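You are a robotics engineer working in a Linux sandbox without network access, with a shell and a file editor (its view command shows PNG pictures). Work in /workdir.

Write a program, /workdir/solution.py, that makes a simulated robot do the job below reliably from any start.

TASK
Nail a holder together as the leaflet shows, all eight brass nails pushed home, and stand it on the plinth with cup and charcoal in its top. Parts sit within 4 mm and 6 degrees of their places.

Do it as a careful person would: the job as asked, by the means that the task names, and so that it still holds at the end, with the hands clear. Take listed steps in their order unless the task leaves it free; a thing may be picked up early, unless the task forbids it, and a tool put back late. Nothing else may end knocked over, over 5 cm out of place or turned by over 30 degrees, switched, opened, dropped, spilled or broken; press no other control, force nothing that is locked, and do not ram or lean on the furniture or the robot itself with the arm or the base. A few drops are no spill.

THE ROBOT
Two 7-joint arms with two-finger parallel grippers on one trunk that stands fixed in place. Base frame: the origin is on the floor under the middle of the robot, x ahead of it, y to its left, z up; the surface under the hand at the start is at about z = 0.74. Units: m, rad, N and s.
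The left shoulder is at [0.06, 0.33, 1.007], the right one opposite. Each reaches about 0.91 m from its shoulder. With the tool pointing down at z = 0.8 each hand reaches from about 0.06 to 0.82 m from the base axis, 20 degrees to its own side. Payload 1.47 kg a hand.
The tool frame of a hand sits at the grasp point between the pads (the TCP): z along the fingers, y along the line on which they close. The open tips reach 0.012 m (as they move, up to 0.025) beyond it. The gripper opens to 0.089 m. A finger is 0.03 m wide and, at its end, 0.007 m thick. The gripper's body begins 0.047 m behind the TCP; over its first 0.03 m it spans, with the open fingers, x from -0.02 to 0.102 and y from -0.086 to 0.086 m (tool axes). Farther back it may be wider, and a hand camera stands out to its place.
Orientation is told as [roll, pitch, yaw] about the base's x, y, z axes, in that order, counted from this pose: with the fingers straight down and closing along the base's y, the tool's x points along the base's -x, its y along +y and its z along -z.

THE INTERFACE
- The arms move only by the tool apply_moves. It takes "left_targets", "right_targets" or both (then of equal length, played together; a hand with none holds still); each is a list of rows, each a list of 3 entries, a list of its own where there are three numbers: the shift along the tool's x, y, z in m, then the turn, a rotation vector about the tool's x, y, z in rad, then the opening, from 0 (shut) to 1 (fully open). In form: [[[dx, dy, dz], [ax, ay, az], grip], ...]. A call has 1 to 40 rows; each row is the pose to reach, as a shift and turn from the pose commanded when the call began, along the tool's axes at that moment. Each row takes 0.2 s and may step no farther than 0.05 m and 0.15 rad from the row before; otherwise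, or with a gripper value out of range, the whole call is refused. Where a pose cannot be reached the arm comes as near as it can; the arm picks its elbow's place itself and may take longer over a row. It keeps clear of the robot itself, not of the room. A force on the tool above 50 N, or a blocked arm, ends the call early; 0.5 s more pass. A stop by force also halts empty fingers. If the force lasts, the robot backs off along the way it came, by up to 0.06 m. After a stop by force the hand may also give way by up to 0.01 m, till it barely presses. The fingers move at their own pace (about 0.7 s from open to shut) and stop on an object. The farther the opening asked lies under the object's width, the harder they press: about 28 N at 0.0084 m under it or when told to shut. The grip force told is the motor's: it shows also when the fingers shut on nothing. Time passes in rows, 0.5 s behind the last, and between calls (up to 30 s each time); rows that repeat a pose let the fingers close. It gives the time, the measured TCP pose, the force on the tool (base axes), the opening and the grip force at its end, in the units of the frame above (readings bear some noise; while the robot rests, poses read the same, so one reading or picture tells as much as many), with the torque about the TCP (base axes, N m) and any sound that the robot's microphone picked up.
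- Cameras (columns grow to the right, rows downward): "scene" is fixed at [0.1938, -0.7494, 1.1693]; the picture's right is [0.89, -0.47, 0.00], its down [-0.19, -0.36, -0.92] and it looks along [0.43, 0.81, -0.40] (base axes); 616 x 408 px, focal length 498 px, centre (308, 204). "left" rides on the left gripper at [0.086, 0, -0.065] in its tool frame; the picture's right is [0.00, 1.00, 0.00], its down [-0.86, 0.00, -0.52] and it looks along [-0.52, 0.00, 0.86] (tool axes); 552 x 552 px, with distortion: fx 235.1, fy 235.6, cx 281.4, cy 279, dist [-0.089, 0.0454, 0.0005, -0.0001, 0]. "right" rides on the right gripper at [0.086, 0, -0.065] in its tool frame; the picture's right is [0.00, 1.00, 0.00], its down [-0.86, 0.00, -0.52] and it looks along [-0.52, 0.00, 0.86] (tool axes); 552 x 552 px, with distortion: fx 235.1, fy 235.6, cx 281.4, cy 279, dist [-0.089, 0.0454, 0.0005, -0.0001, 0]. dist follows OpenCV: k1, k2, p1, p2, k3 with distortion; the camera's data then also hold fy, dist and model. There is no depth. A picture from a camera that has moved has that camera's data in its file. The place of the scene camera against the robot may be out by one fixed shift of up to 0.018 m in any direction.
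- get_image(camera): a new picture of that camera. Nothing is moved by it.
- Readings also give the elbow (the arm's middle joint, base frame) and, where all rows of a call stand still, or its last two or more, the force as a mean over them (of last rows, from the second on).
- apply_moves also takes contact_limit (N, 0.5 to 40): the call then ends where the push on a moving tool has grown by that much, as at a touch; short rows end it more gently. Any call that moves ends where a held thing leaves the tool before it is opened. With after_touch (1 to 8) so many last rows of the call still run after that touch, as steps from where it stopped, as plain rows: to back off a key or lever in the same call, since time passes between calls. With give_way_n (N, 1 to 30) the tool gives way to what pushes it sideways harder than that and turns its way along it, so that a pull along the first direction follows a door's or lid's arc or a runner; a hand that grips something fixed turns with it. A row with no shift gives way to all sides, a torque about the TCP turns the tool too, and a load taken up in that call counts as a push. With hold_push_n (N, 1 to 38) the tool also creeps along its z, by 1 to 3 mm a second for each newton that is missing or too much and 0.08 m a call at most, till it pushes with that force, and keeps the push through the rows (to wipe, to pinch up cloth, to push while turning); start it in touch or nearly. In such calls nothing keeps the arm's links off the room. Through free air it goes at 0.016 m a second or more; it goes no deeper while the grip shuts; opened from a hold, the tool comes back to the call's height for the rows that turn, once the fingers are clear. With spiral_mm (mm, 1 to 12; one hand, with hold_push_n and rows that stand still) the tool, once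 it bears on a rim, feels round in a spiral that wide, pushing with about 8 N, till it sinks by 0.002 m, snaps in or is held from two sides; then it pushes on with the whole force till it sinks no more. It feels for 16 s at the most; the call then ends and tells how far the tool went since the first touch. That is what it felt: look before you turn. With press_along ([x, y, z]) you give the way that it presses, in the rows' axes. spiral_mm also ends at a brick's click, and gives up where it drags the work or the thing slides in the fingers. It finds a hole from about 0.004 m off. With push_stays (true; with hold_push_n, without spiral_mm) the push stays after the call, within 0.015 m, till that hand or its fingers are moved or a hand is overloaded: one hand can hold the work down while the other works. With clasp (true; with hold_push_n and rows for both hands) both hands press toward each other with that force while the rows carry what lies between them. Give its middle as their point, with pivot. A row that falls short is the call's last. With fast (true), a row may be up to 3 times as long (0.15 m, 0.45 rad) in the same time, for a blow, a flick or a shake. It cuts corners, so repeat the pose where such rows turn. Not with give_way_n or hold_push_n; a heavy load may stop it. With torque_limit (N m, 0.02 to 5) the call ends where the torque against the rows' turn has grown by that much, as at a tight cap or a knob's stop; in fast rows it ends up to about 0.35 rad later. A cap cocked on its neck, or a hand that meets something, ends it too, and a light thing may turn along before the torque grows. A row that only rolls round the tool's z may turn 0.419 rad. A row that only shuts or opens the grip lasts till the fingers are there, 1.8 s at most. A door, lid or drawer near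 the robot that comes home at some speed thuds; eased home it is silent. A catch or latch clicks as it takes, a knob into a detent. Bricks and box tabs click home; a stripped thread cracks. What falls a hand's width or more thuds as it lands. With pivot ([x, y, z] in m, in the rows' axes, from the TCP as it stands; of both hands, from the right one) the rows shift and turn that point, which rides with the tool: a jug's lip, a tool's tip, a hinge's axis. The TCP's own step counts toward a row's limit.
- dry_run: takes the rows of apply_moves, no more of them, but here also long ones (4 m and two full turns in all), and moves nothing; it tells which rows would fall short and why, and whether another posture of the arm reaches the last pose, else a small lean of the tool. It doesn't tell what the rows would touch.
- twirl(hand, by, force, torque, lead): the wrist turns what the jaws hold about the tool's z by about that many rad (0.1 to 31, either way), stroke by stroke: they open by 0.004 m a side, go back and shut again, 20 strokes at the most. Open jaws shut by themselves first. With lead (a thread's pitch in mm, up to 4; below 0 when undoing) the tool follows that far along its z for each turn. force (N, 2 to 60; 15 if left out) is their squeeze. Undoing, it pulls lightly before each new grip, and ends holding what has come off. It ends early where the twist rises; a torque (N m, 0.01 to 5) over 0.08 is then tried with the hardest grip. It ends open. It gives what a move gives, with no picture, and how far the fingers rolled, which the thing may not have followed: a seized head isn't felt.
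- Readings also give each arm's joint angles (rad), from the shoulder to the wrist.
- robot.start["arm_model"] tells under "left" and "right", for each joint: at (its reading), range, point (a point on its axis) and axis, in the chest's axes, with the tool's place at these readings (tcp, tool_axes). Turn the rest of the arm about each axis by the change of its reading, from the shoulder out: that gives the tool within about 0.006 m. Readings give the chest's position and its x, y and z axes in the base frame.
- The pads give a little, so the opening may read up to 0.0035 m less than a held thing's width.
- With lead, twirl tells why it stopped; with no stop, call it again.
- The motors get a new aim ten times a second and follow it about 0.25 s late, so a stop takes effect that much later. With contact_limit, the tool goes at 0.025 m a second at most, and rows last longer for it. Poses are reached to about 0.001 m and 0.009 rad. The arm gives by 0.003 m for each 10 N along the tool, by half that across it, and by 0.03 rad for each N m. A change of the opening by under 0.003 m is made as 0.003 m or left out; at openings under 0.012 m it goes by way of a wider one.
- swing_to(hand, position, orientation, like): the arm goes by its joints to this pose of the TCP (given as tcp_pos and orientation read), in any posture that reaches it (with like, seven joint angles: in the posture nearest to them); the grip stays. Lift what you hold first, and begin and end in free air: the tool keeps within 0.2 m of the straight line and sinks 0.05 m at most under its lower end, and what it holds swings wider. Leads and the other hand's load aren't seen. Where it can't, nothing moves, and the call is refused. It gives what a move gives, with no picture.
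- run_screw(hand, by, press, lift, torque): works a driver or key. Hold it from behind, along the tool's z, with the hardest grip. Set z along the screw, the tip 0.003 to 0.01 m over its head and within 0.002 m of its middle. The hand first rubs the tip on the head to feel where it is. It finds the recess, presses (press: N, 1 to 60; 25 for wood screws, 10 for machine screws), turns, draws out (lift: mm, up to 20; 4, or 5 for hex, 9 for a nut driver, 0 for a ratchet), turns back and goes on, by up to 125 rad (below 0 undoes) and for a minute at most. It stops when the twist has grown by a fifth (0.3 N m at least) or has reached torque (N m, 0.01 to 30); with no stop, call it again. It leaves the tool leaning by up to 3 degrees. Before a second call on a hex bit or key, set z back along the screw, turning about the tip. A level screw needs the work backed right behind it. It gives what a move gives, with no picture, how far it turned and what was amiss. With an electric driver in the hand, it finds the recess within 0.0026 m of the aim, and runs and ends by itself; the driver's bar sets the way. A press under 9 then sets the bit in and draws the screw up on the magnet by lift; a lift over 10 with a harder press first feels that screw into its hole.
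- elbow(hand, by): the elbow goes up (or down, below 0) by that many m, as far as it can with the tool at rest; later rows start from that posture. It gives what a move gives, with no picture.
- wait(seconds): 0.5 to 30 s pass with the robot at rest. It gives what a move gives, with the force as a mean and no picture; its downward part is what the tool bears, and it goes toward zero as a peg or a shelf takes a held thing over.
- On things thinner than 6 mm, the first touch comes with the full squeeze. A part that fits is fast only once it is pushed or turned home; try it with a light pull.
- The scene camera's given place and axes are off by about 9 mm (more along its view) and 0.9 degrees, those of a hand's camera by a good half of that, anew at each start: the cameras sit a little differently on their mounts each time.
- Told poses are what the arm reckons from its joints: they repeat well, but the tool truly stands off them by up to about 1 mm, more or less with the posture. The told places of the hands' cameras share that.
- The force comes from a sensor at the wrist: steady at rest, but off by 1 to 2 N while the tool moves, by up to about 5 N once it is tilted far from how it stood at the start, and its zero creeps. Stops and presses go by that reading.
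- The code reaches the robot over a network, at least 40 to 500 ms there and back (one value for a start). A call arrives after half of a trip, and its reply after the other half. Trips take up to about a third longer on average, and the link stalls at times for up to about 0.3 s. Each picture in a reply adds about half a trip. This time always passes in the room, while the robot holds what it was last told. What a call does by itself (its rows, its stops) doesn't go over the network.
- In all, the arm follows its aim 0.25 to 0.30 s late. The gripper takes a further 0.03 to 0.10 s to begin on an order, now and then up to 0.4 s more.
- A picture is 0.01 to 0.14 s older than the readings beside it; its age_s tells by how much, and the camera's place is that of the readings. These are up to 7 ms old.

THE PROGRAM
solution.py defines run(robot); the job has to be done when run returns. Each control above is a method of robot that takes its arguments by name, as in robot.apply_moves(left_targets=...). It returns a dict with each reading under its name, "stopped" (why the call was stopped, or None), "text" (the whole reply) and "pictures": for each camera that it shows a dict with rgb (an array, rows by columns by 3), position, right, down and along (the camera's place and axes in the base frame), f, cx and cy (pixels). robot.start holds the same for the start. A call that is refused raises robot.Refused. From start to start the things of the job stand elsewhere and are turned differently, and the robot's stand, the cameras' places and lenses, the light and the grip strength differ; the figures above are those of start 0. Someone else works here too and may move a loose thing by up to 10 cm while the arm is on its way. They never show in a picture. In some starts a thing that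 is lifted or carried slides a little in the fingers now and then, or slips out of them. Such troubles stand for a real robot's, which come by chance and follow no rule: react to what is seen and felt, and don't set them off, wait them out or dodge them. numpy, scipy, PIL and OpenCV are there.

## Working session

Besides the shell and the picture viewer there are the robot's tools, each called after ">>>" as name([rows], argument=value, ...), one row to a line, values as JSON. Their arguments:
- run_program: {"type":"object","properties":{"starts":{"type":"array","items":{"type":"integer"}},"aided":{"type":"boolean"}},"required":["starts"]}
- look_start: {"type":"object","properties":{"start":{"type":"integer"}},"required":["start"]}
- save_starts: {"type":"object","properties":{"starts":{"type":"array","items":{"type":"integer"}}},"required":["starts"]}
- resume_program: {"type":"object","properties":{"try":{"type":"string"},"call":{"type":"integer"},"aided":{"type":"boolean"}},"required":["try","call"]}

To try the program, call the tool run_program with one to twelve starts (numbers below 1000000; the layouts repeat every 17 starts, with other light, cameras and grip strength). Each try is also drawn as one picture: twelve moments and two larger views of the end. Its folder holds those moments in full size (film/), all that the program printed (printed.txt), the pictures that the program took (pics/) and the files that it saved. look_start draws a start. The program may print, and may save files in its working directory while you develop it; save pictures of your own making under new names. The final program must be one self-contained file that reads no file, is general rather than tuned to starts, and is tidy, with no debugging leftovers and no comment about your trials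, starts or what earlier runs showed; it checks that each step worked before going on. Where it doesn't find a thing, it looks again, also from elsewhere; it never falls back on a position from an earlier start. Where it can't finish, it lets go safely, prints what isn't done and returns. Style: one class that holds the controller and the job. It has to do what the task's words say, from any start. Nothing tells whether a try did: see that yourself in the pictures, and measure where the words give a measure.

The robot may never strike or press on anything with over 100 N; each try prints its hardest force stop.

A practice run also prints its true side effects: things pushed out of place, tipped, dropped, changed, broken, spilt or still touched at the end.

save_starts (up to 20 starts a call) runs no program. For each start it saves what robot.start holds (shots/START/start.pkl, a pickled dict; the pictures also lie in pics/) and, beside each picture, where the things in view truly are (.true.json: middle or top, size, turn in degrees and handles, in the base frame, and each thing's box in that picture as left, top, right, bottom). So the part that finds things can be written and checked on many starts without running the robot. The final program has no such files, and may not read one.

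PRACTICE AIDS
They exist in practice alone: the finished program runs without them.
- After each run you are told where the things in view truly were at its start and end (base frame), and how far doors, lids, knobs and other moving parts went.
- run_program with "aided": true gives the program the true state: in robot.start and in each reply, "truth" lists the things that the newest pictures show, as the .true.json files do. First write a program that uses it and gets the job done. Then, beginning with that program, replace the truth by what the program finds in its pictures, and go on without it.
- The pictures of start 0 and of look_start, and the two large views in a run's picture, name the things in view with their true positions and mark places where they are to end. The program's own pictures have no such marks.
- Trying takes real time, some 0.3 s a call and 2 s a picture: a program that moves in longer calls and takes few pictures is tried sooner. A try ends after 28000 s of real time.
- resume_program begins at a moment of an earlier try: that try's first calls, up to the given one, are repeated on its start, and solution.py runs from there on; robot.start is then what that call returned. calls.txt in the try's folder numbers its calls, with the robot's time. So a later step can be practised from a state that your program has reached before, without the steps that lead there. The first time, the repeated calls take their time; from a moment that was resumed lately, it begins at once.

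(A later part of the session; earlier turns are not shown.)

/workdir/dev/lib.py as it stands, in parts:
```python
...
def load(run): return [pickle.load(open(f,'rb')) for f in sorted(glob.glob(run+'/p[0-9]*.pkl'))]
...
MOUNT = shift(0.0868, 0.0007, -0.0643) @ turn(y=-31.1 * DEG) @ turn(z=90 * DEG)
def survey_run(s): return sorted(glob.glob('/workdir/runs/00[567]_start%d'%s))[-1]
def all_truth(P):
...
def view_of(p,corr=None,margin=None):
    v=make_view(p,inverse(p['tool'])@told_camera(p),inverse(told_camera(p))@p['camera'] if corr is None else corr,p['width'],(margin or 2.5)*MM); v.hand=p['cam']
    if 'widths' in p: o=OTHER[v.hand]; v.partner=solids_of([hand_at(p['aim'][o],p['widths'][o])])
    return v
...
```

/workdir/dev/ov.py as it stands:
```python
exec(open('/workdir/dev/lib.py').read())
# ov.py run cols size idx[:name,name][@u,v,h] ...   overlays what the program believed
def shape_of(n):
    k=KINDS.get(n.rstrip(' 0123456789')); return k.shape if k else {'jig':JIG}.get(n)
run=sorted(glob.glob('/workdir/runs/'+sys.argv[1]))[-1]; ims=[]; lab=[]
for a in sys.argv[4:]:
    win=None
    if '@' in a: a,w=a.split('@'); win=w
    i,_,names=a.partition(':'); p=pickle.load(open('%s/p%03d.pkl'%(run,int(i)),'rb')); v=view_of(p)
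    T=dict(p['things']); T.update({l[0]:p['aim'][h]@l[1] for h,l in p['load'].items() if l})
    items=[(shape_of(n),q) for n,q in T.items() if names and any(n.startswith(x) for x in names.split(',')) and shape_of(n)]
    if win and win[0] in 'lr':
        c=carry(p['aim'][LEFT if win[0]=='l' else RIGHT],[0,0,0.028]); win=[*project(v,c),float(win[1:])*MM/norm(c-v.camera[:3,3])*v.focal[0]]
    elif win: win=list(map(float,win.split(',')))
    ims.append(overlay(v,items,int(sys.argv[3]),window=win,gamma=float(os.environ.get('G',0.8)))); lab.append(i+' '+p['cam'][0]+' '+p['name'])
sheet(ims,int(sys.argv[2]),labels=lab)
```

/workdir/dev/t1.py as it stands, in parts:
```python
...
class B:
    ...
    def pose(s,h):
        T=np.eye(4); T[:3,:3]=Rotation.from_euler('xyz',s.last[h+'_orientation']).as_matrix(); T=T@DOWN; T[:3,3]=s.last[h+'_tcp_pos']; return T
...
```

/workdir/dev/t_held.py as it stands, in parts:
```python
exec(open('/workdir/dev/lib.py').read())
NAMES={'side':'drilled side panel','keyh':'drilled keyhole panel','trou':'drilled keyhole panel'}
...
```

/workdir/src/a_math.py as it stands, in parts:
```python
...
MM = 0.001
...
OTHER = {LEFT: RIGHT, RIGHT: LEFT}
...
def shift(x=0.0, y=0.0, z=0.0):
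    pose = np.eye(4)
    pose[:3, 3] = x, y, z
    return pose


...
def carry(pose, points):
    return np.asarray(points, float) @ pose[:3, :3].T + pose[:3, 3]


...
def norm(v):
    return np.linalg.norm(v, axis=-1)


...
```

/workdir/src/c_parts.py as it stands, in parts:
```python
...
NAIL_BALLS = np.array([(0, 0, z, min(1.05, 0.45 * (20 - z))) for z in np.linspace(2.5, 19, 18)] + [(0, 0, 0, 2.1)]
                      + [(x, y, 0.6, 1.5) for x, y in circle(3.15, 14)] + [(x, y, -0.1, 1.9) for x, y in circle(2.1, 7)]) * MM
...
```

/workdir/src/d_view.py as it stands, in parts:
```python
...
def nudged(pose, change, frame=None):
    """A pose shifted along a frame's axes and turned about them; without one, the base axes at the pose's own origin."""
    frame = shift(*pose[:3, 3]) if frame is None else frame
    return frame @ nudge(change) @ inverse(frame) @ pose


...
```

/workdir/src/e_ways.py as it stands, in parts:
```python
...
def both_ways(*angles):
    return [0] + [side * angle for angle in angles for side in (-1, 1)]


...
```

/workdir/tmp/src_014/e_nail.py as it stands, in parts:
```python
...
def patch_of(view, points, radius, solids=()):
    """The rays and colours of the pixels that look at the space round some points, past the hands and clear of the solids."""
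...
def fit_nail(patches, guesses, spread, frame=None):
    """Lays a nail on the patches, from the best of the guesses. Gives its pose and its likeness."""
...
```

View /workdir/tmp/m.png

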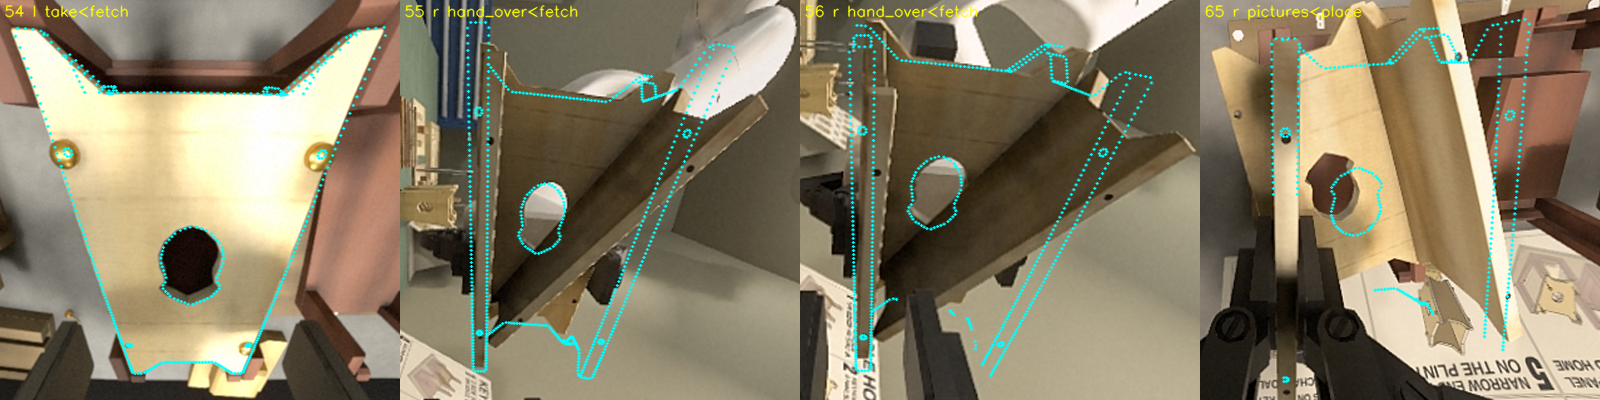

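```bash
cd /workdir && n=$(grep "pic 37 " runs/014_start4/log.txt | cut -d' ' -f1 | tr -d '#'); dev/L 014_start4 $((n-14)) $((n+26)) 190 | grep -v -E "refused|base|STATE"; python3 dev/ov.py 014_start4 5 320 37@l25 38@l25 39@l25 40@l25 41@l50; cp tmp/m.png tmp/m1.png;  python3 dev/ov.py 014_start10 5 320 62:trough 63:trough 64:trough 65:trough 66:trough; python3 -c "
import cv2,numpy as np
cv2.imwrite('tmp/m.png',np.vstack([cv2.imread('tmp/m1.png'),cv2.imread('tmp/m.png')]))"
```

```text
#133 303s swing l <[457.4 74.7 1028.1] [-45.4 -15.2 0.2]> e [0 0.8 0.8] F [-0.1 -0.2 -0.3] w 16 0 q [0 -0.3 0.3 2.4 1.1 0.9 2.7]
#134 303s pic 35 l hand_over<fetch
#135 305s move l <[415 52 994.3] [-45.4 -15.1 0.1]> e [0.4 -0.6 0.5] F [-0.1 0 -0.2] w 16 0
#136 305s pic 36 l hand_over<fetch
#136 305s refit nail 4 0.867 <[422.5 12.3 961.5] [158.9 43.4 75.2]> by [-1.1435 -6.4605 3.6949] [0 -0 0]
#137 306s move l <[414.2 48.2 996.3] [-45.4 -15.1 0.1]> e [1 -0.1 0.5] F [-0.3 -0.1 -0.1] w 16 0.1
#138 309s move l <[418.4 27.4 976.3] [-45.4 -15.1 0.1]> e [-0.2 -0.3 0.2] F [-0.2 0.1 -0.2] w 16 0
#139 310s move l <[418.9 27.4 976.3] [-45.5 -15.2 0.1]> e [0.3 -0.3 0.2] F [0.4 -0.4 -0.3] w 8.8 28.1
#140 311s move r <[423.4 -12.2 957.6] [-20.8 -42.8 104.6]> e [-0.2 -0.1 -0.8] F [0 -0.3 -0.4] w 8 0.7
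#141 313s move r <[410.2 -62.2 1005.7] [-20.9 -42.8 104.6]> e [-0.6 -0.6 -0.6] F [0.4 0 -0.2] w 8 0
#142 314s move r <[410.2 -61.9 1005.7] [-20.8 -42.8 104.6]> e [-0.6 -0.3 -0.6] F [0.6 0 -0.3] w 88.4 0
#143 317s swing r <[278.2 -154.9 1170.8] [36.7 -37.9 43.5]> e [-0.3 -0.3 -0.3] F [0.4 -0.2 0.1] w 88.4 0.1 q [0.1 -0.9 -0.1 2.4 0.8 1.6 2.2]
#144 320s swing r <[489.4 16.4 891.5] [65.2 0.1 14.9]> e [0.2 0.3 -0.5] F [0.7 0 -0.7] w 88.4 0.1 q [0.2 0.4 0.1 2 1.3 1.2 2.4]
#145 323s swing l <[428.3 128.6 900.7] [0.1 3.7 179.9]> e [0.4 0 -0] F [0.1 -0.2 0] w 4.8 26 q [0.5 -0.1 -0 2.4 -0 0.8 0.5]
#146 325s move l <[428.8 128.3 884.1] [0 3.7 179.9]> e [-0.2 -0.3 0.4] F [0.1 -0.1 0.1] w 4.4 26.4
#147 325s pic 37 l pictures<set_nail
#148 325s pic 38 r pictures<set_nail
#148 325s refit keyhole panel 1 0.8586 <[483.2 95.1 834.2] [0 -3.7 0.4]> by [0.4851 0.0532 0.3464] [-0.0172 -0.1007 0.2776]
#148 325s hole [-0.3992 -0.0007 -0.0255] 0.3012 [-0.2987 -0.4005 -0.0194] 0.1149
#148 325s refit nail 4 0.5258 <[436.5 128 866.2] [-176.4 -0 -90.1]> by [5.9398 -0.3433 3.5165] [-0.0059 0.1027 -0.0004]
#148 325s in hand <[6.5 0.3 18.3] [-0.1 0 90]>
#149 328s move l <[423.3 128.5 878.2] [0 3.7 179.9]> e [0.2 -0.2 0.8] F [0 0 -0.1] w 4.4 26.3
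#150 332s move l <[423.8 128.4 867.7] [0 3.6 179.9]> e [0 -0.3 0.2] F [0.3 -0.2 0] w 4.4 26.1
#151 336s move l <[425.2 128.2 863.5] [0 3.7 179.9]> e [0.5 -0.5 10] F [0.2 0 0.2] w 4.4 25.9 stopped in row 18 (left hand): CONTACT
#151 336s pushed to [0.5616 -1.1474 9.0543] [0.2 0 0.2]
#152 337s move l <[422.3 128.7 897] [0 3.6 179.9]> e [0.4 0 -0.4] F [0.2 -0.1 -0.1] w 4.4 25.6
#152 337s TROUBLE a nail doesn't go into the side panel
#152 337s fetch nail 4 left 0 left 1.0126 <[431 128.4 863.2] [0 -3.7 0.4]>
#153 343s swing r <[489.3 16.1 891.6] [65.2 0 14.8]> e [-0.2 0.2 -0.6] F [0.1 0.3 -0.2] w 88.4 0 q [0.2 0.4 0.1 2 1.3 1.2 2.4]
#154 346s swing l <[429.4 127.8 948.3] [-3.7 -0.1 90.1]> e [0.7 -0.3 0.4] F [0.2 0 -0.1] w 4.4 26.2 q [0.6 -0.2 -0.1 2.3 -0.1 1 -1]
#155 348s swing l <[435.5 127.9 898] [-0.2 -3.7 0.2]> e [0.3 -0.2 -0.3] F [0.1 -0.1 0.1] w 4.4 25.9 q [0.7 -0.1 -0.2 2.4 -0.1 0.8 -2.6]
#156 350s move l <[436.4 128 881.8] [-0.2 -3.7 0.3]> e [0.1 -0.1 0.5] F [0 0.1 0.1] w 4.4 26.2
#157 350s pic 39 l pictures<set_nail
#158 350s pic 40 r pictures<set_nail
#158 350s refit keyhole panel 1 0.8734 <[483.8 95.3 834] [-0 -3.6 0.4]> by [0.5757 0.2867 -0.1926] [-0.0429 0.1136 0.0542]
#158 350s hole [-0.6 0.1961 -0.0392] 0.2153 [-0.7963 -0.3052 -0.0524] 0.1317
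#158 350s refit nail 4 0.5845 <[437.8 128.3 858.2] [175.9 0.2 90.3]> by [6.7178 0.0297 -4.8814] [0.0062 -0.3059 0.0012]
#158 350s in hand <[0.1 0.3 23.6] [-0.4 0 90]>
#159 352s move l <[429.9 128.2 883.4] [-0.1 -3.3 0.3]> e [0 -0.3 0.4] F [0 0.2 0] w 4.4 26.4
#160 356s move l <[431.5 127.9 873.2] [-0.1 -3.2 0.3]> e [1 -0.6 0.1] F [-0.1 0 0] w 4.4 26.3
#161 360s move l <[431.7 127.6 864] [-0.2 -3.3 0.3]> e [0.2 -0.9 4.9] F [-2.7 1.3 8.5] w 4.4 26.2
#161 360s pushed to [-0.9825 0.5445 14.1194] [-2.7 1.3 8.5]
#162 362s move l <[431.4 127.6 863.9] [-0.1 -3.2 0.3]> e [-0.1 -0.9 4.8] F [0.2 0.1 0.1] w 16 0
#162 362s === STEP push nail 2 of keyhole panel 1 home
#163 363s move l <[430.1 129.2 878] [-0.2 -3.7 0.3]> e [0.2 0.4 0] F [0.1 -0.1 -0.1] w 16 0.1
#164 364s move l <[430.3 129 878.1] [-0.2 -3.7 0.3]> e [0.4 0.2 0.1] F [0.1 -0.1 -0.2] w 0 22.9
#165 370s move l <[432 128.3 862.9] [-0.1 -3.6 0.3]> e [-0.6 -0.6 25.8] F [-2.4 1.2 4.9] w 0 22.7 stopped in row 26 (left hand): CONTACT
#165 370s pressed to 3.8334 [-2.4 1.2 4.9]
#166 371s move l <[430.4 129.2 886.9] [-0.2 -3.7 0.3]> e [1.2 0.4 -2] F [-0.2 0.1 -0.2] w 0 23.1
#167 372s move l <[430.4 129.1 886.8] [-0.2 -3.7 0.3]> e [1.2 0.3 -2.1] F [-0.1 0 -0.2] w 29.9 0.1
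#168 372s pic 41 l push_home<persist
#168 372s TRUE [([0.433, 0.133, 0.828], 5, [0.817, 0.839])] [0.4328 0.1289 0.8345]
#168 372s === STEP set nail 3 in keyhole panel 1
#168 372s fetch nail 2 right 0.25 left 0.9644 <[531.9 53.7 869.4] [0 3.6 -179.6]>
#169 379s swing r <[445.6 -138.4 862.9] [24.7 -15.2 57.5]> e [-0.3 -0.3 -0.1] F [-0.1 -0.1 -0.2] w 88.4 0 q [0.2 0.1 0.1 2.3 0.6 1 1.9]
#170 380s swing r <[436.4 -254.7 805.5] [0.1 -0.2 112.9]> e [0.1 -0.1 0] F [0.2 0 0] w 88.4 0.1 q [0.1 0 0.1 2.6 0 0.6 1.4]
#171 380s pic 42 r take<fetch
#171 380s refit nail 2 0.9101 <[443.5 -274.3 744.4] [180 90 -67.9]> by [-1.585 0.9501 -0.0773] [-0.0077 -0.0032 -0.644]
#172 382s move r <[434.9 -253.1 805] [0 0 112.1]> e [-0.1 0.4 -0.5] F [-0.1 -0.1 0.1] w 7.7 0
#173 385s move r <[435.1 -253.7 765.2] [0 0 112.1]> e [0.1 -0.2 -0.2] F [-0.4 -0.1 0.3] w 7.7 0 stopped in row 7 (right hand): CONTACT
```

View /workdir/tmp/m.png

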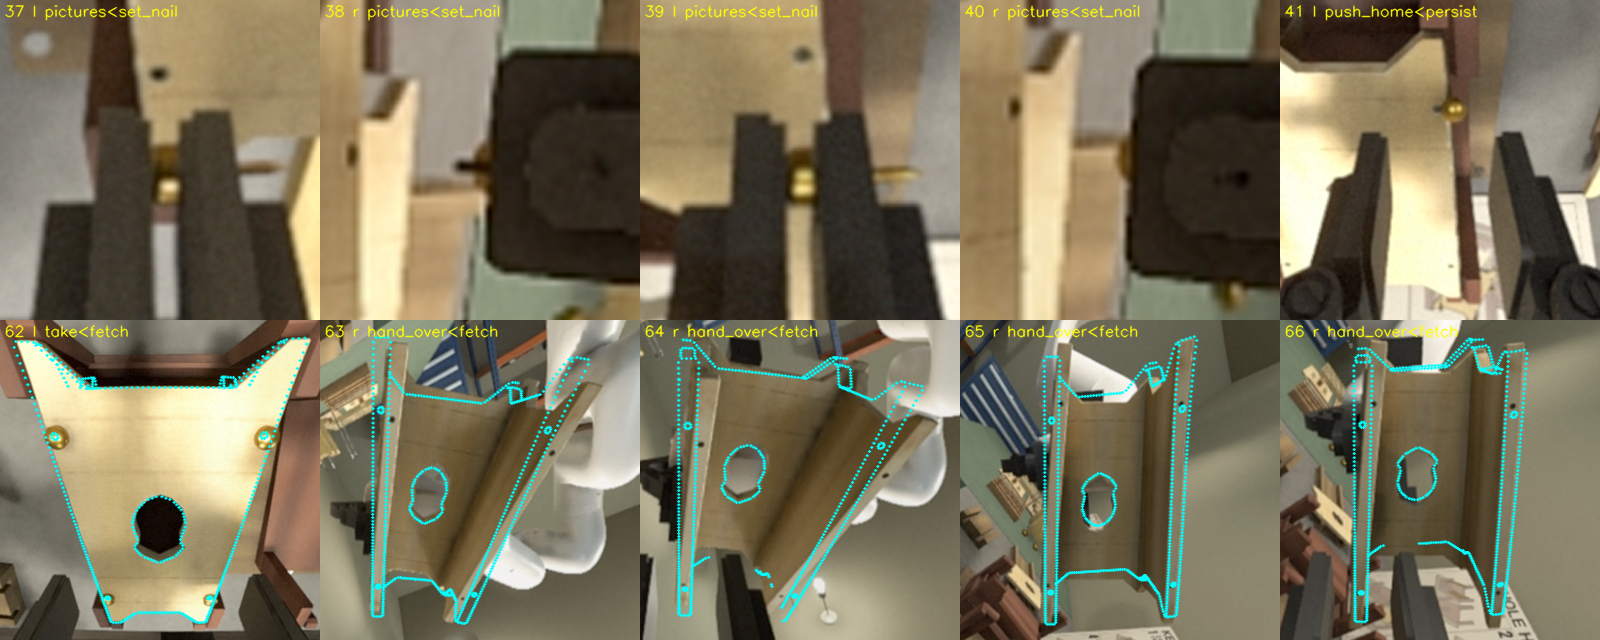

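```bash
cd /workdir && cat > dev/t_ho.py <<'EOF'
exec(open('/workdir/dev/lib.py').read())
for run in sorted(glob.glob('/workdir/runs/'+sys.argv[1])):
    P=load(run); i=0
    while i<len(P)-1:
        p=P[i]; g=OTHER[p['cam']]
        if not(p['name'].startswith('hand_over') and 'nail' in p['load'][g][0]): i+=1; continue
        V=[view_of(P[i]),view_of(P[i+1])]; pose=p['aim'][g]@p['load'][g][1]; fr=p['aim'][g]@shift(z=0.02)
        patches=[patch_of(v,carry(pose,NAIL_BALLS[:,:3]),11*MM) for v in V]
        G=[nudged(pose,[*st,0,0,0],fr) for st in itertools.product(both_ways(3*MM,6*MM),repeat=3)]
        q,a=fit_nail(patches,G,[0.01]*3+[0]*3,fr)
        c=carry(q,[0,0,9*MM]); T=[t for t in P[i+1]['truth']+P[i]['truth'] if 'dome' in t['name'] and norm(t['centre']-c)<0.03]
        R=p['aim'][g][:3,:3]
        print(run[-10:],i,'%.2f'%a,'fit-exp',((q[:3,3]-pose[:3,3])@R/MM).round(1),'true-exp',((T[0]['centre']-carry(pose,[0,0,9*MM]))@R/MM).round(1) if T else None,(T[0]['tilt'],round(np.degrees(np.arccos(abs(pose[2,2]))))) if T else '', 'head x',round(p['load'][g][1][0,3]/MM))
        i+=2
EOF
python3 dev/t_ho.py '01[34]*'
```

```text
013_start0 29 0.93 fit-exp [ 1.3  0.3 -1. ] true-exp [0.9 0.5 0.1] (47, 47) head x -23
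013_start0 35 0.70 fit-exp [ 3.1 -1.3 -1.7] true-exp [-0.5  0.3  0.1] (47, 47) head x -22
013_start0 41 0.93 fit-exp [ 2.3 -0.1 -0.6] true-exp [2.6 0.  0.9] (47, 47) head x 22
013_start0 48 0.92 fit-exp [ 2.5  0.  -1.5] true-exp [ 3.3  0.5 -1.2] (47, 47) head x 22
013_start7 29 0.92 fit-exp [ 0.2 -1.  -0.4] true-exp [ 0.7 -1.1 -0. ] (47, 47) head x 22
013_start7 35 0.81 fit-exp [ 1.1  1.4 -0.7] true-exp [ 0.   1.1 -0.7] (46, 47) head x -23
014_start1 30 0.36 fit-exp [ 9.2  1.7 -1.4] true-exp None  head x -22
014_start1 32 0.35 fit-exp [ 9.2 -5.2 -3.4] true-exp None  head x -22
014_start1 34 0.50 fit-exp [3.6 6.7 8.1] true-exp None  head x -22
14_start10 29 0.66 fit-exp [ 2.1 -0.9 -0.2] true-exp [-0.5  0.1  0.1] (47, 47) head x -22
14_start10 35 0.84 fit-exp [ 0.3 -0.4 -0.8] true-exp [ 1.2  0.1 -0.5] (46, 47) head x 23
14_start10 45 0.68 fit-exp [ 3.4 -0.3 -0.3] true-exp [ 1.3  0.3 -0.6] (47, 47) head x 22
14_start10 47 0.88 fit-exp [-7.3  2.1 -0.6] true-exp [-8.5  2.1 -0.8] (47, 47) head x 31
14_start10 53 0.84 fit-exp [ 2.  -0.2  0.3] true-exp [ 1.1 -0.6  0.3] (47, 47) head x -22
14_start13 30 0.82 fit-exp [ 2.  -0.2 -0.5] true-exp [-0.5 -0.1  0.2] (47, 47) head x -22
014_start3 29 0.55 fit-exp [  1.5 -10.2  -3. ] true-exp None  head x -22
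014_start3 31 0.23 fit-exp [-8.4 -5.4 -7. ] true-exp None  head x -22
014_start3 33 0.59 fit-exp [ 8.4  0.9 -2.3] true-exp None  head x -22
014_start4 29 0.85 fit-exp [ 0.1 -0.1  0.1] true-exp [ 0.3  0.3 -0.5] (47, 47) head x -23
014_start4 35 0.88 fit-exp [ 2.6  0.2 -6.6] true-exp [ 1.7 -0.2 -3.3] (22, 47) head x -22
014_start4 43 0.89 fit-exp [ 1.7 -0.3 -0.3] true-exp [ 1.3  0.4 -0.6] (47, 47) head x 22
014_start4 49 0.90 fit-exp [ 1.2 -0.3  0.4] true-exp [0.2 0.3 0.8] (47, 47) head x -22
014_start7 29 0.92 fit-exp [ 0.2 -0.6 -1. ] true-exp [-0.3 -0.3 -0.5] (47, 47) head x 22
014_start7 35 0.72 fit-exp [ 0.2  1.4 -0.6] true-exp [ 0.2 -0.  -0.5] (47, 47) head x -23
014_start7 41 0.31 fit-exp [-6.5 -2.3  6.8] true-exp None  head x 23
014_start7 43 0.22 fit-exp [-2.1  5.7  3.5] true-exp None  head x 23
014_start7 45 0.20 fit-exp [-0.5 -6.4  3.3] true-exp None  head x 23
014_start9 29 0.81 fit-exp [ 0.6 -0.3 -0.4] true-exp [ 0.5 -0.3  0.1] (47, 47) head x 23
014_start9 35 0.83 fit-exp [ 0.8  0.7 -0.1] true-exp [ 1.2 -0.1 -0.6] (47, 47) head x 22
014_start9 41 0.82 fit-exp [ 0.9 -1.4  0.3] true-exp [-0.4 -0.6  0.3] (47, 47) head x -23
014_start9 47 0.80 fit-exp [ 0.5  0.1 -0.3] true-exp [0.8 0.6 0.1] (47, 47) head x -22
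```

```bash
cd /workdir && ls src dev && wc -l src/*.py && cat src/a_math.py src/b_shape.py
```

```text
dev:
L
base0.py
build.py
cal0.py
crop.py
fitjig.py
fitparts.py
fitparts2.py
geo.py
hooks.py
lib.py
mont.py
ov.py
sub.py
survey.py
t1.py
t_cal.py
t_find.py
t_held.py
t_ho.py
t_jig.py
t_map.py
t_nail.py
t_rough.py
t_route.py
t_spots.py
t_truth.py
t_ways.py
tri0.py
x_a.py
x_all.py
x_b.py
x_c.py
x_survey.py

src:
a_math.py
b_shape.py
c_parts.py
d_view.py
e_nail.py
e_ways.py
f_job.py
g_find.py
h_handle.py
i_carry.py
j_work.py
  160 src/a_math.py
  143 src/b_shape.py
  133 src/c_parts.py
  220 src/d_view.py
  103 src/e_nail.py
  110 src/e_ways.py
  340 src/f_job.py
   90 src/g_find.py
   76 src/h_handle.py
  175 src/i_carry.py
  117 src/j_work.py
 1667 total
import contextlib
import functools
import itertools
from types import SimpleNamespace

import cv2
import numpy as np
from scipy.spatial import ConvexHull
from scipy.spatial.distance import cdist
from scipy.spatial.transform import Rotation

MM = 0.001
DEG = np.pi / 180
LEFT, RIGHT = "left", "right"
OTHER = {LEFT: RIGHT, RIGHT: LEFT}
SIDE = {LEFT: 1, RIGHT: -1}


# Poses are 4 x 4 matrices.

def shift(x=0.0, y=0.0, z=0.0):
    pose = np.eye(4)
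    pose[:3, 3] = x, y, z
    return pose


def at_mm(x=0.0, y=0.0, z=0.0):
    return shift(x * MM, y * MM, z * MM)


def turn(x=0.0, y=0.0, z=0.0):
    pose = np.eye(4)
    pose[:3, :3] = cv2.Rodrigues(np.array([x, y, z], float))[0]
    return pose


def turn_between(a, b):
    return turn(*unit(np.cross(a, b)) * np.arccos(np.clip(np.dot(a, b), -1, 1)))


def inverse(pose):
    out = np.eye(4)
    out[:3, :3] = pose[:3, :3].T
    out[:3, 3] = -pose[:3, 3] @ pose[:3, :3]
    return out


def rotvec(pose):
    return Rotation.from_matrix(pose[:3, :3]).as_rotvec()


def carry(pose, points):
    return np.asarray(points, float) @ pose[:3, :3].T + pose[:3, 3]


def placed(pose, position):
    out = pose.copy()
    out[:3, 3] = position
    return out


def heading(pose):
    return np.arctan2(pose[1, 0], pose[0, 0])


def norm(v):
    return np.linalg.norm(v, axis=-1)


def unit(v):
    return v / np.maximum(norm(v), 1e-12)[..., None]


def dot(a, b):
    return (a * b).sum(-1)


def wrap(angle):
    return (angle + np.pi) % (2 * np.pi) - np.pi


DOWN, OVER = turn(y=np.pi), turn(x=np.pi)


# Arm kinematics, from the model that the robot tells.

def arm_from(model, chest):
    tool = np.eye(4)
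    tool[:3, :3] = Rotation.from_matrix(np.transpose(model["tool_axes"])).as_matrix()
    tool[:3, 3] = model["tcp"]
    return SimpleNamespace(at=np.array(model["at"]), range=np.array(model["range"]), tool=chest @ tool,
                           point=carry(chest, model["point"]), axis=unit(np.array(model["axis"]) @ chest[:3, :3].T))


def hinge(arm, joint, angles):
    """The motions of one joint turned by each of the angles."""
    out = np.tile(np.eye(4), (len(angles), 1, 1))
    skew = np.cross(np.eye(3), arm.axis[joint])
    out[:, :3, :3] += np.sin(angles)[:, None, None] * skew + (1 - np.cos(angles))[:, None, None] * (skew @ skew)
    out[:, :3, 3] = arm.point[joint] - out[:, :3, :3] @ arm.point[joint]
    return out


def each(motions, point):
    return motions[:, :3, :3] @ point + motions[:, :3, 3]


def forward(arm, postures):
    """Tool poses, elbows and wrists for rows of joint angles."""
    change = np.atleast_2d(postures) - arm.at
    chain = list(itertools.accumulate((hinge(arm, j, change[:, j]) for j in range(7)), np.matmul))
    return chain[6] @ arm.tool, each(chain[2], arm.point[3]), each(chain[3], arm.point[4])


def longest(arm):
    return norm(arm.point[3] - arm.point[0]) + norm(arm.point[4] - arm.point[3])


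def overreach(arm, pose):
    """By how much the arm is too short for a pose."""
    wrist, shoulder = carry(inverse(arm.tool), arm.point[4]), carry(inverse(pose), arm.point[0])
    return np.hypot(norm(shoulder[:2]) - norm(wrist[:2]), shoulder[2] - wrist[2]) - longest(arm)


def angle_about(axis, a, b):
    return np.arctan2(dot(np.cross(a, b), axis), dot(a, b) - dot(a, axis) * dot(b, axis))


def two_hinges(first, second, a, b, branch):
    """Angles about two axes at right angles that take a to b, and whether there are any."""
    along_first, along_second = dot(b, first), dot(a, second)
    rest = dot(b, b) - along_first ** 2 - along_second ** 2
    between = (along_first[:, None] * first + along_second[:, None] * second
               + (branch * np.sqrt(np.maximum(rest, 0)))[:, None] * np.cross(first, second))
    return angle_about(first, between, b), angle_about(second, a, between), rest >= 0


def postures_for(arm, pose, count=180):
    """Rows of joint angles that reach the pose, spread over the arm's self-motion."""
    shoulder, elbow, wrist = arm.point[0], arm.point[3], arm.point[4]
    last = np.linspace(*arm.range[6], count) - arm.at[6]
    six = pose @ inverse(arm.tool) @ hinge(arm, 6, -last)
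    upper, fore = shoulder - elbow, wrist - elbow
    cosine = (dot(upper, upper) + dot(fore, fore) - norm(each(six, wrist) - shoulder) ** 2) / (2 * norm(upper) * norm(fore))
    pick = np.repeat(np.flatnonzero(abs(cosine) < 1), 4)
    if not len(pick):
        return np.zeros((0, 7))
    six, q = six[pick], np.zeros((len(pick), 7))
    bend = angle_about(arm.axis[3], upper, fore)
    q[:, 6], q[:, 3] = last[pick], np.sign(bend) * np.arccos(cosine[pick]) - bend
    q[:, 5], q[:, 4], good = two_hinges(-arm.axis[5], -arm.axis[4], each(hinge(arm, 3, -q[:, 3]), shoulder) - wrist,
                                        each(np.linalg.inv(six), shoulder) - wrist, np.resize([1, 1, -1, -1], len(q)))
    ball = (six @ hinge(arm, 5, -q[:, 5]) @ hinge(arm, 4, -q[:, 4]) @ hinge(arm, 3, -q[:, 3]))[:, :3, :3]
    q[:, 0], q[:, 1], _ = two_hinges(arm.axis[0], arm.axis[1], np.tile(arm.axis[2], (len(q), 1)),
                                     ball @ arm.axis[2], np.resize([1, -1], len(q)))
    rest = (hinge(arm, 1, -q[:, 1]) @ hinge(arm, 0, -q[:, 0]))[:, :3, :3] @ ball
    q[:, 2] = angle_about(arm.axis[2], arm.axis[1], rest @ arm.axis[1])
    middle = arm.range.mean(1)
    q = wrap(q + arm.at - middle) + middle
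    return q[good & (q > arm.range[:, 0]).all(1) & (q < arm.range[:, 1]).all(1)]


# Shapes: corners, edges with the normals of their two faces, and convex solids as rows of planes.

def convex(corners):
    corners = np.array(corners, float) * MM
    hull = ConvexHull(corners)
    edges, faces = [], []
    for i, neighbours in enumerate(hull.neighbors):
        for k, j in enumerate(neighbours):
            if j > i and hull.equations[i, :3] @ hull.equations[j, :3] < 0.96:
                edges.append(np.delete(hull.simplices[i], k))
                faces.append(hull.equations[[i, j], :3])
    return SimpleNamespace(corners=corners, edges=np.array(edges), faces=np.array(faces),
                           solids=[np.unique(hull.equations.round(5), axis=0)])


def box(x, y, z):
    return convex(list(itertools.product(x, y, z)))


def ring(outline, face):
    """The edges of a closed outline that runs anticlockwise round its material; face is 1 on top, -1 below."""
    corners = np.array(outline, float) * MM
    index = np.arange(len(corners))
    outward = unit(np.cross(np.roll(corners, -1, 0) - corners, [0, 0, 1]))
    return SimpleNamespace(corners=corners, edges=np.c_[index, np.roll(index, -1)], solids=[],
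                           faces=np.stack([outward, np.tile([0.0, 0.0, face], (len(index), 1))], 1))


def filling(shape):
    """The same body without edges."""
    return SimpleNamespace(corners=shape.corners, edges=shape.edges[:0], faces=shape.faces[:0], solids=shape.solids)


def union(*shapes):
    first = np.cumsum([0] + [len(s.corners) for s in shapes])
    return SimpleNamespace(corners=np.vstack([s.corners for s in shapes]),
                           edges=np.vstack([s.edges + n for s, n in zip(shapes, first)]),
                           faces=np.vstack([s.faces for s in shapes]), solids=sum((s.solids for s in shapes), []))


def joined(*parts):
    """Parts as one body, without the seams."""
    def bare(part):
        keep = gap_to(part.corners[part.edges].mean(1), union(*[p for p in parts if p is not part]).solids) > 0.6 * MM
        return SimpleNamespace(corners=part.corners, edges=part.edges[keep], faces=part.faces[keep], solids=part.solids)

    return union(*map(bare, parts))


def solids_at(shape, pose):
    back = inverse(pose)
    return [planes @ back for planes in shape.solids]


def moved(shape, pose):
    return SimpleNamespace(corners=carry(pose, shape.corners), edges=shape.edges,
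                           faces=shape.faces @ pose[:3, :3].T, solids=solids_at(shape, pose))


def edge_samples(shape, spacing=3 * MM):
    """Points along the edges, with the edges' directions and faces."""
    start, end = shape.corners[shape.edges[:, 0]], shape.corners[shape.edges[:, 1]]
    counts = np.round(norm(end - start) / spacing).astype(int)
    edge = np.repeat(np.arange(len(counts)), counts)
    part = np.concatenate([(np.arange(n) + 0.7) / (n + 0.4) for n in counts])[:, None]
    return SimpleNamespace(points=start[edge] * (1 - part) + end[edge] * part, along=unit(end - start)[edge],
                           faces=shape.faces[edge], edge=edge, part=part)


def hidden(eye, points, solids):
    """Which points have a solid between themselves and the eye."""
    out = np.zeros(len(points), bool)
    rays = points - eye
    for planes in solids:
        height, rate = planes[:, :3] @ eye + planes[:, 3] + 0.3 * MM, rays @ planes[:, :3].T
        crossing = -height / np.where(abs(rate) < 1e-12, 1e-12, rate)
        out |= np.where(rate <= -1e-12, crossing, 0).max(1) < np.where(rate > -1e-12, crossing, 1).min(1)
    return out


def grown(solids, margin):
    return [planes - [0, 0, 0, margin] for planes in solids]


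def gap_to(points, solids):
    """A lower bound of each point's distance from the solids."""
    out = np.full(points.shape[:-1], np.inf)
    for planes in solids:
        out = np.minimum(out, (points @ planes[:, :3].T + planes[:, 3]).max(-1))
    return out


def tip_reach(width):
    """How far the finger tips stand beyond the TCP at an opening."""
    return np.sqrt(0.055 ** 2 - (width / 2 - 0.0085) ** 2) - 0.0298


def hand_shape(width, margin=0.0):
    """Fingers, knuckles and body of a hand, in its tool frame."""
    half, tip, m = width / 2 / MM, tip_reach(width) / MM, margin / MM
    parts = [convex([(x * a, y * b, z) for x, y, z in ((25 + m, 52 + m, m - 46), (37 + m, 52 + m, -150))
                     for a in (-1, 1) for b in (-1, 1)])]
    for side in (-1, 1):
        parts.append(box((-16 - m, 16 + m), (side * (half - m), side * (half + 7 + m)), (tip - 55, tip + m)))
        parts.append(box((-9 - m, 9 + m), (side * half, side * (half + 14 + m)), (tip - 55, tip - 11 + m)))
        parts.append(convex([(x, side * y, z) for x in (-17 - m, 17 + m) for y, z in (
            (half - m, tip - 42 + m), (half + 19 + m, tip - 42 + m), (half * 0.8 + 52 + m, tip - 64 - half / 3 + m),
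            (half * 0.8 + 52 + m, -85), (10, -85))]))
    return union(*parts)


@functools.lru_cache(None)
def whole_hand(width_mm):
    """A hand with its camera, its cable and the wrist."""
    return union(hand_shape(width_mm * MM), box((-62, -30), (-20, 20), (-123, -77)), box((30, 116), (-22, 22), (-122, -57)),
                 convex([(55 * np.cos(a), 55 * np.sin(a), z) for a in np.arange(8) * np.pi / 4 for z in (-150, -330)]))


def filled(corners):
    """Points all over a convex body."""
    pairs = np.array(list(itertools.combinations(corners, 2)))
    return np.vstack([corners] + [pairs[:, 0] * part + pairs[:, 1] * (1 - part) for part in (0.25, 0.5, 0.75)])


@functools.lru_cache(None)
def hand_probes(width_mm):
    """Points that stand for the hand in its tool frame, and the room that each needs."""
    half, tip = width_mm / 2, tip_reach(width_mm * MM) / MM
    bodies = [(1.5, [(x * a, 50 * b, z) for x, z in ((20, -47), (23, -77)) for a in (-1, 1) for b in (-1, 0, 1)]),
              (3, [(x * a, y * b, z) for x, y, z in ((27, 49, -95), (37, 42, -150)) for a in (-1, 1) for b in (-1, 1)]),
              (2, list(itertools.product((-56, -35), (-16, 16), (-118, -80.5))))]
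    for side in (-1, 1):
        bodies += [(0, [(a * x, side * y, z) for a in (-1, 1) for y in (half, half + 7) for x, z in ((13, tip), (15.5, tip - 4))]),
                   (0.5, list(itertools.product((-15.5, 15.5), (side * half, side * (half + 7)), (tip - 42, tip - 8)))),
                   (0.5, list(itertools.product((-9, 9), [side * (half + 13)], (tip - 42, tip - 10)))),
                   (2, [(a * x, side * y, z) for a in (-1, 1) for x, y, z in (
                       (16, half + 2, tip - 42), (16, half + 18, tip - 42), (9, half * 0.8 + 51, tip - 59 - half / 2.5))])]
    groups = [(room, filled(np.array(corners, float))) for room, corners in bodies]
    groups += [(24, [(89, 0, -82)]), (14, [(70, 0, -100), (52, 0, -112)]), (54, [(0, 0, z) for z in (-170, -210, -250)])]
    return (np.vstack([points for _, points in groups]) * MM,
            np.concatenate([np.full(len(points), room) for room, points in groups]) * MM)
```

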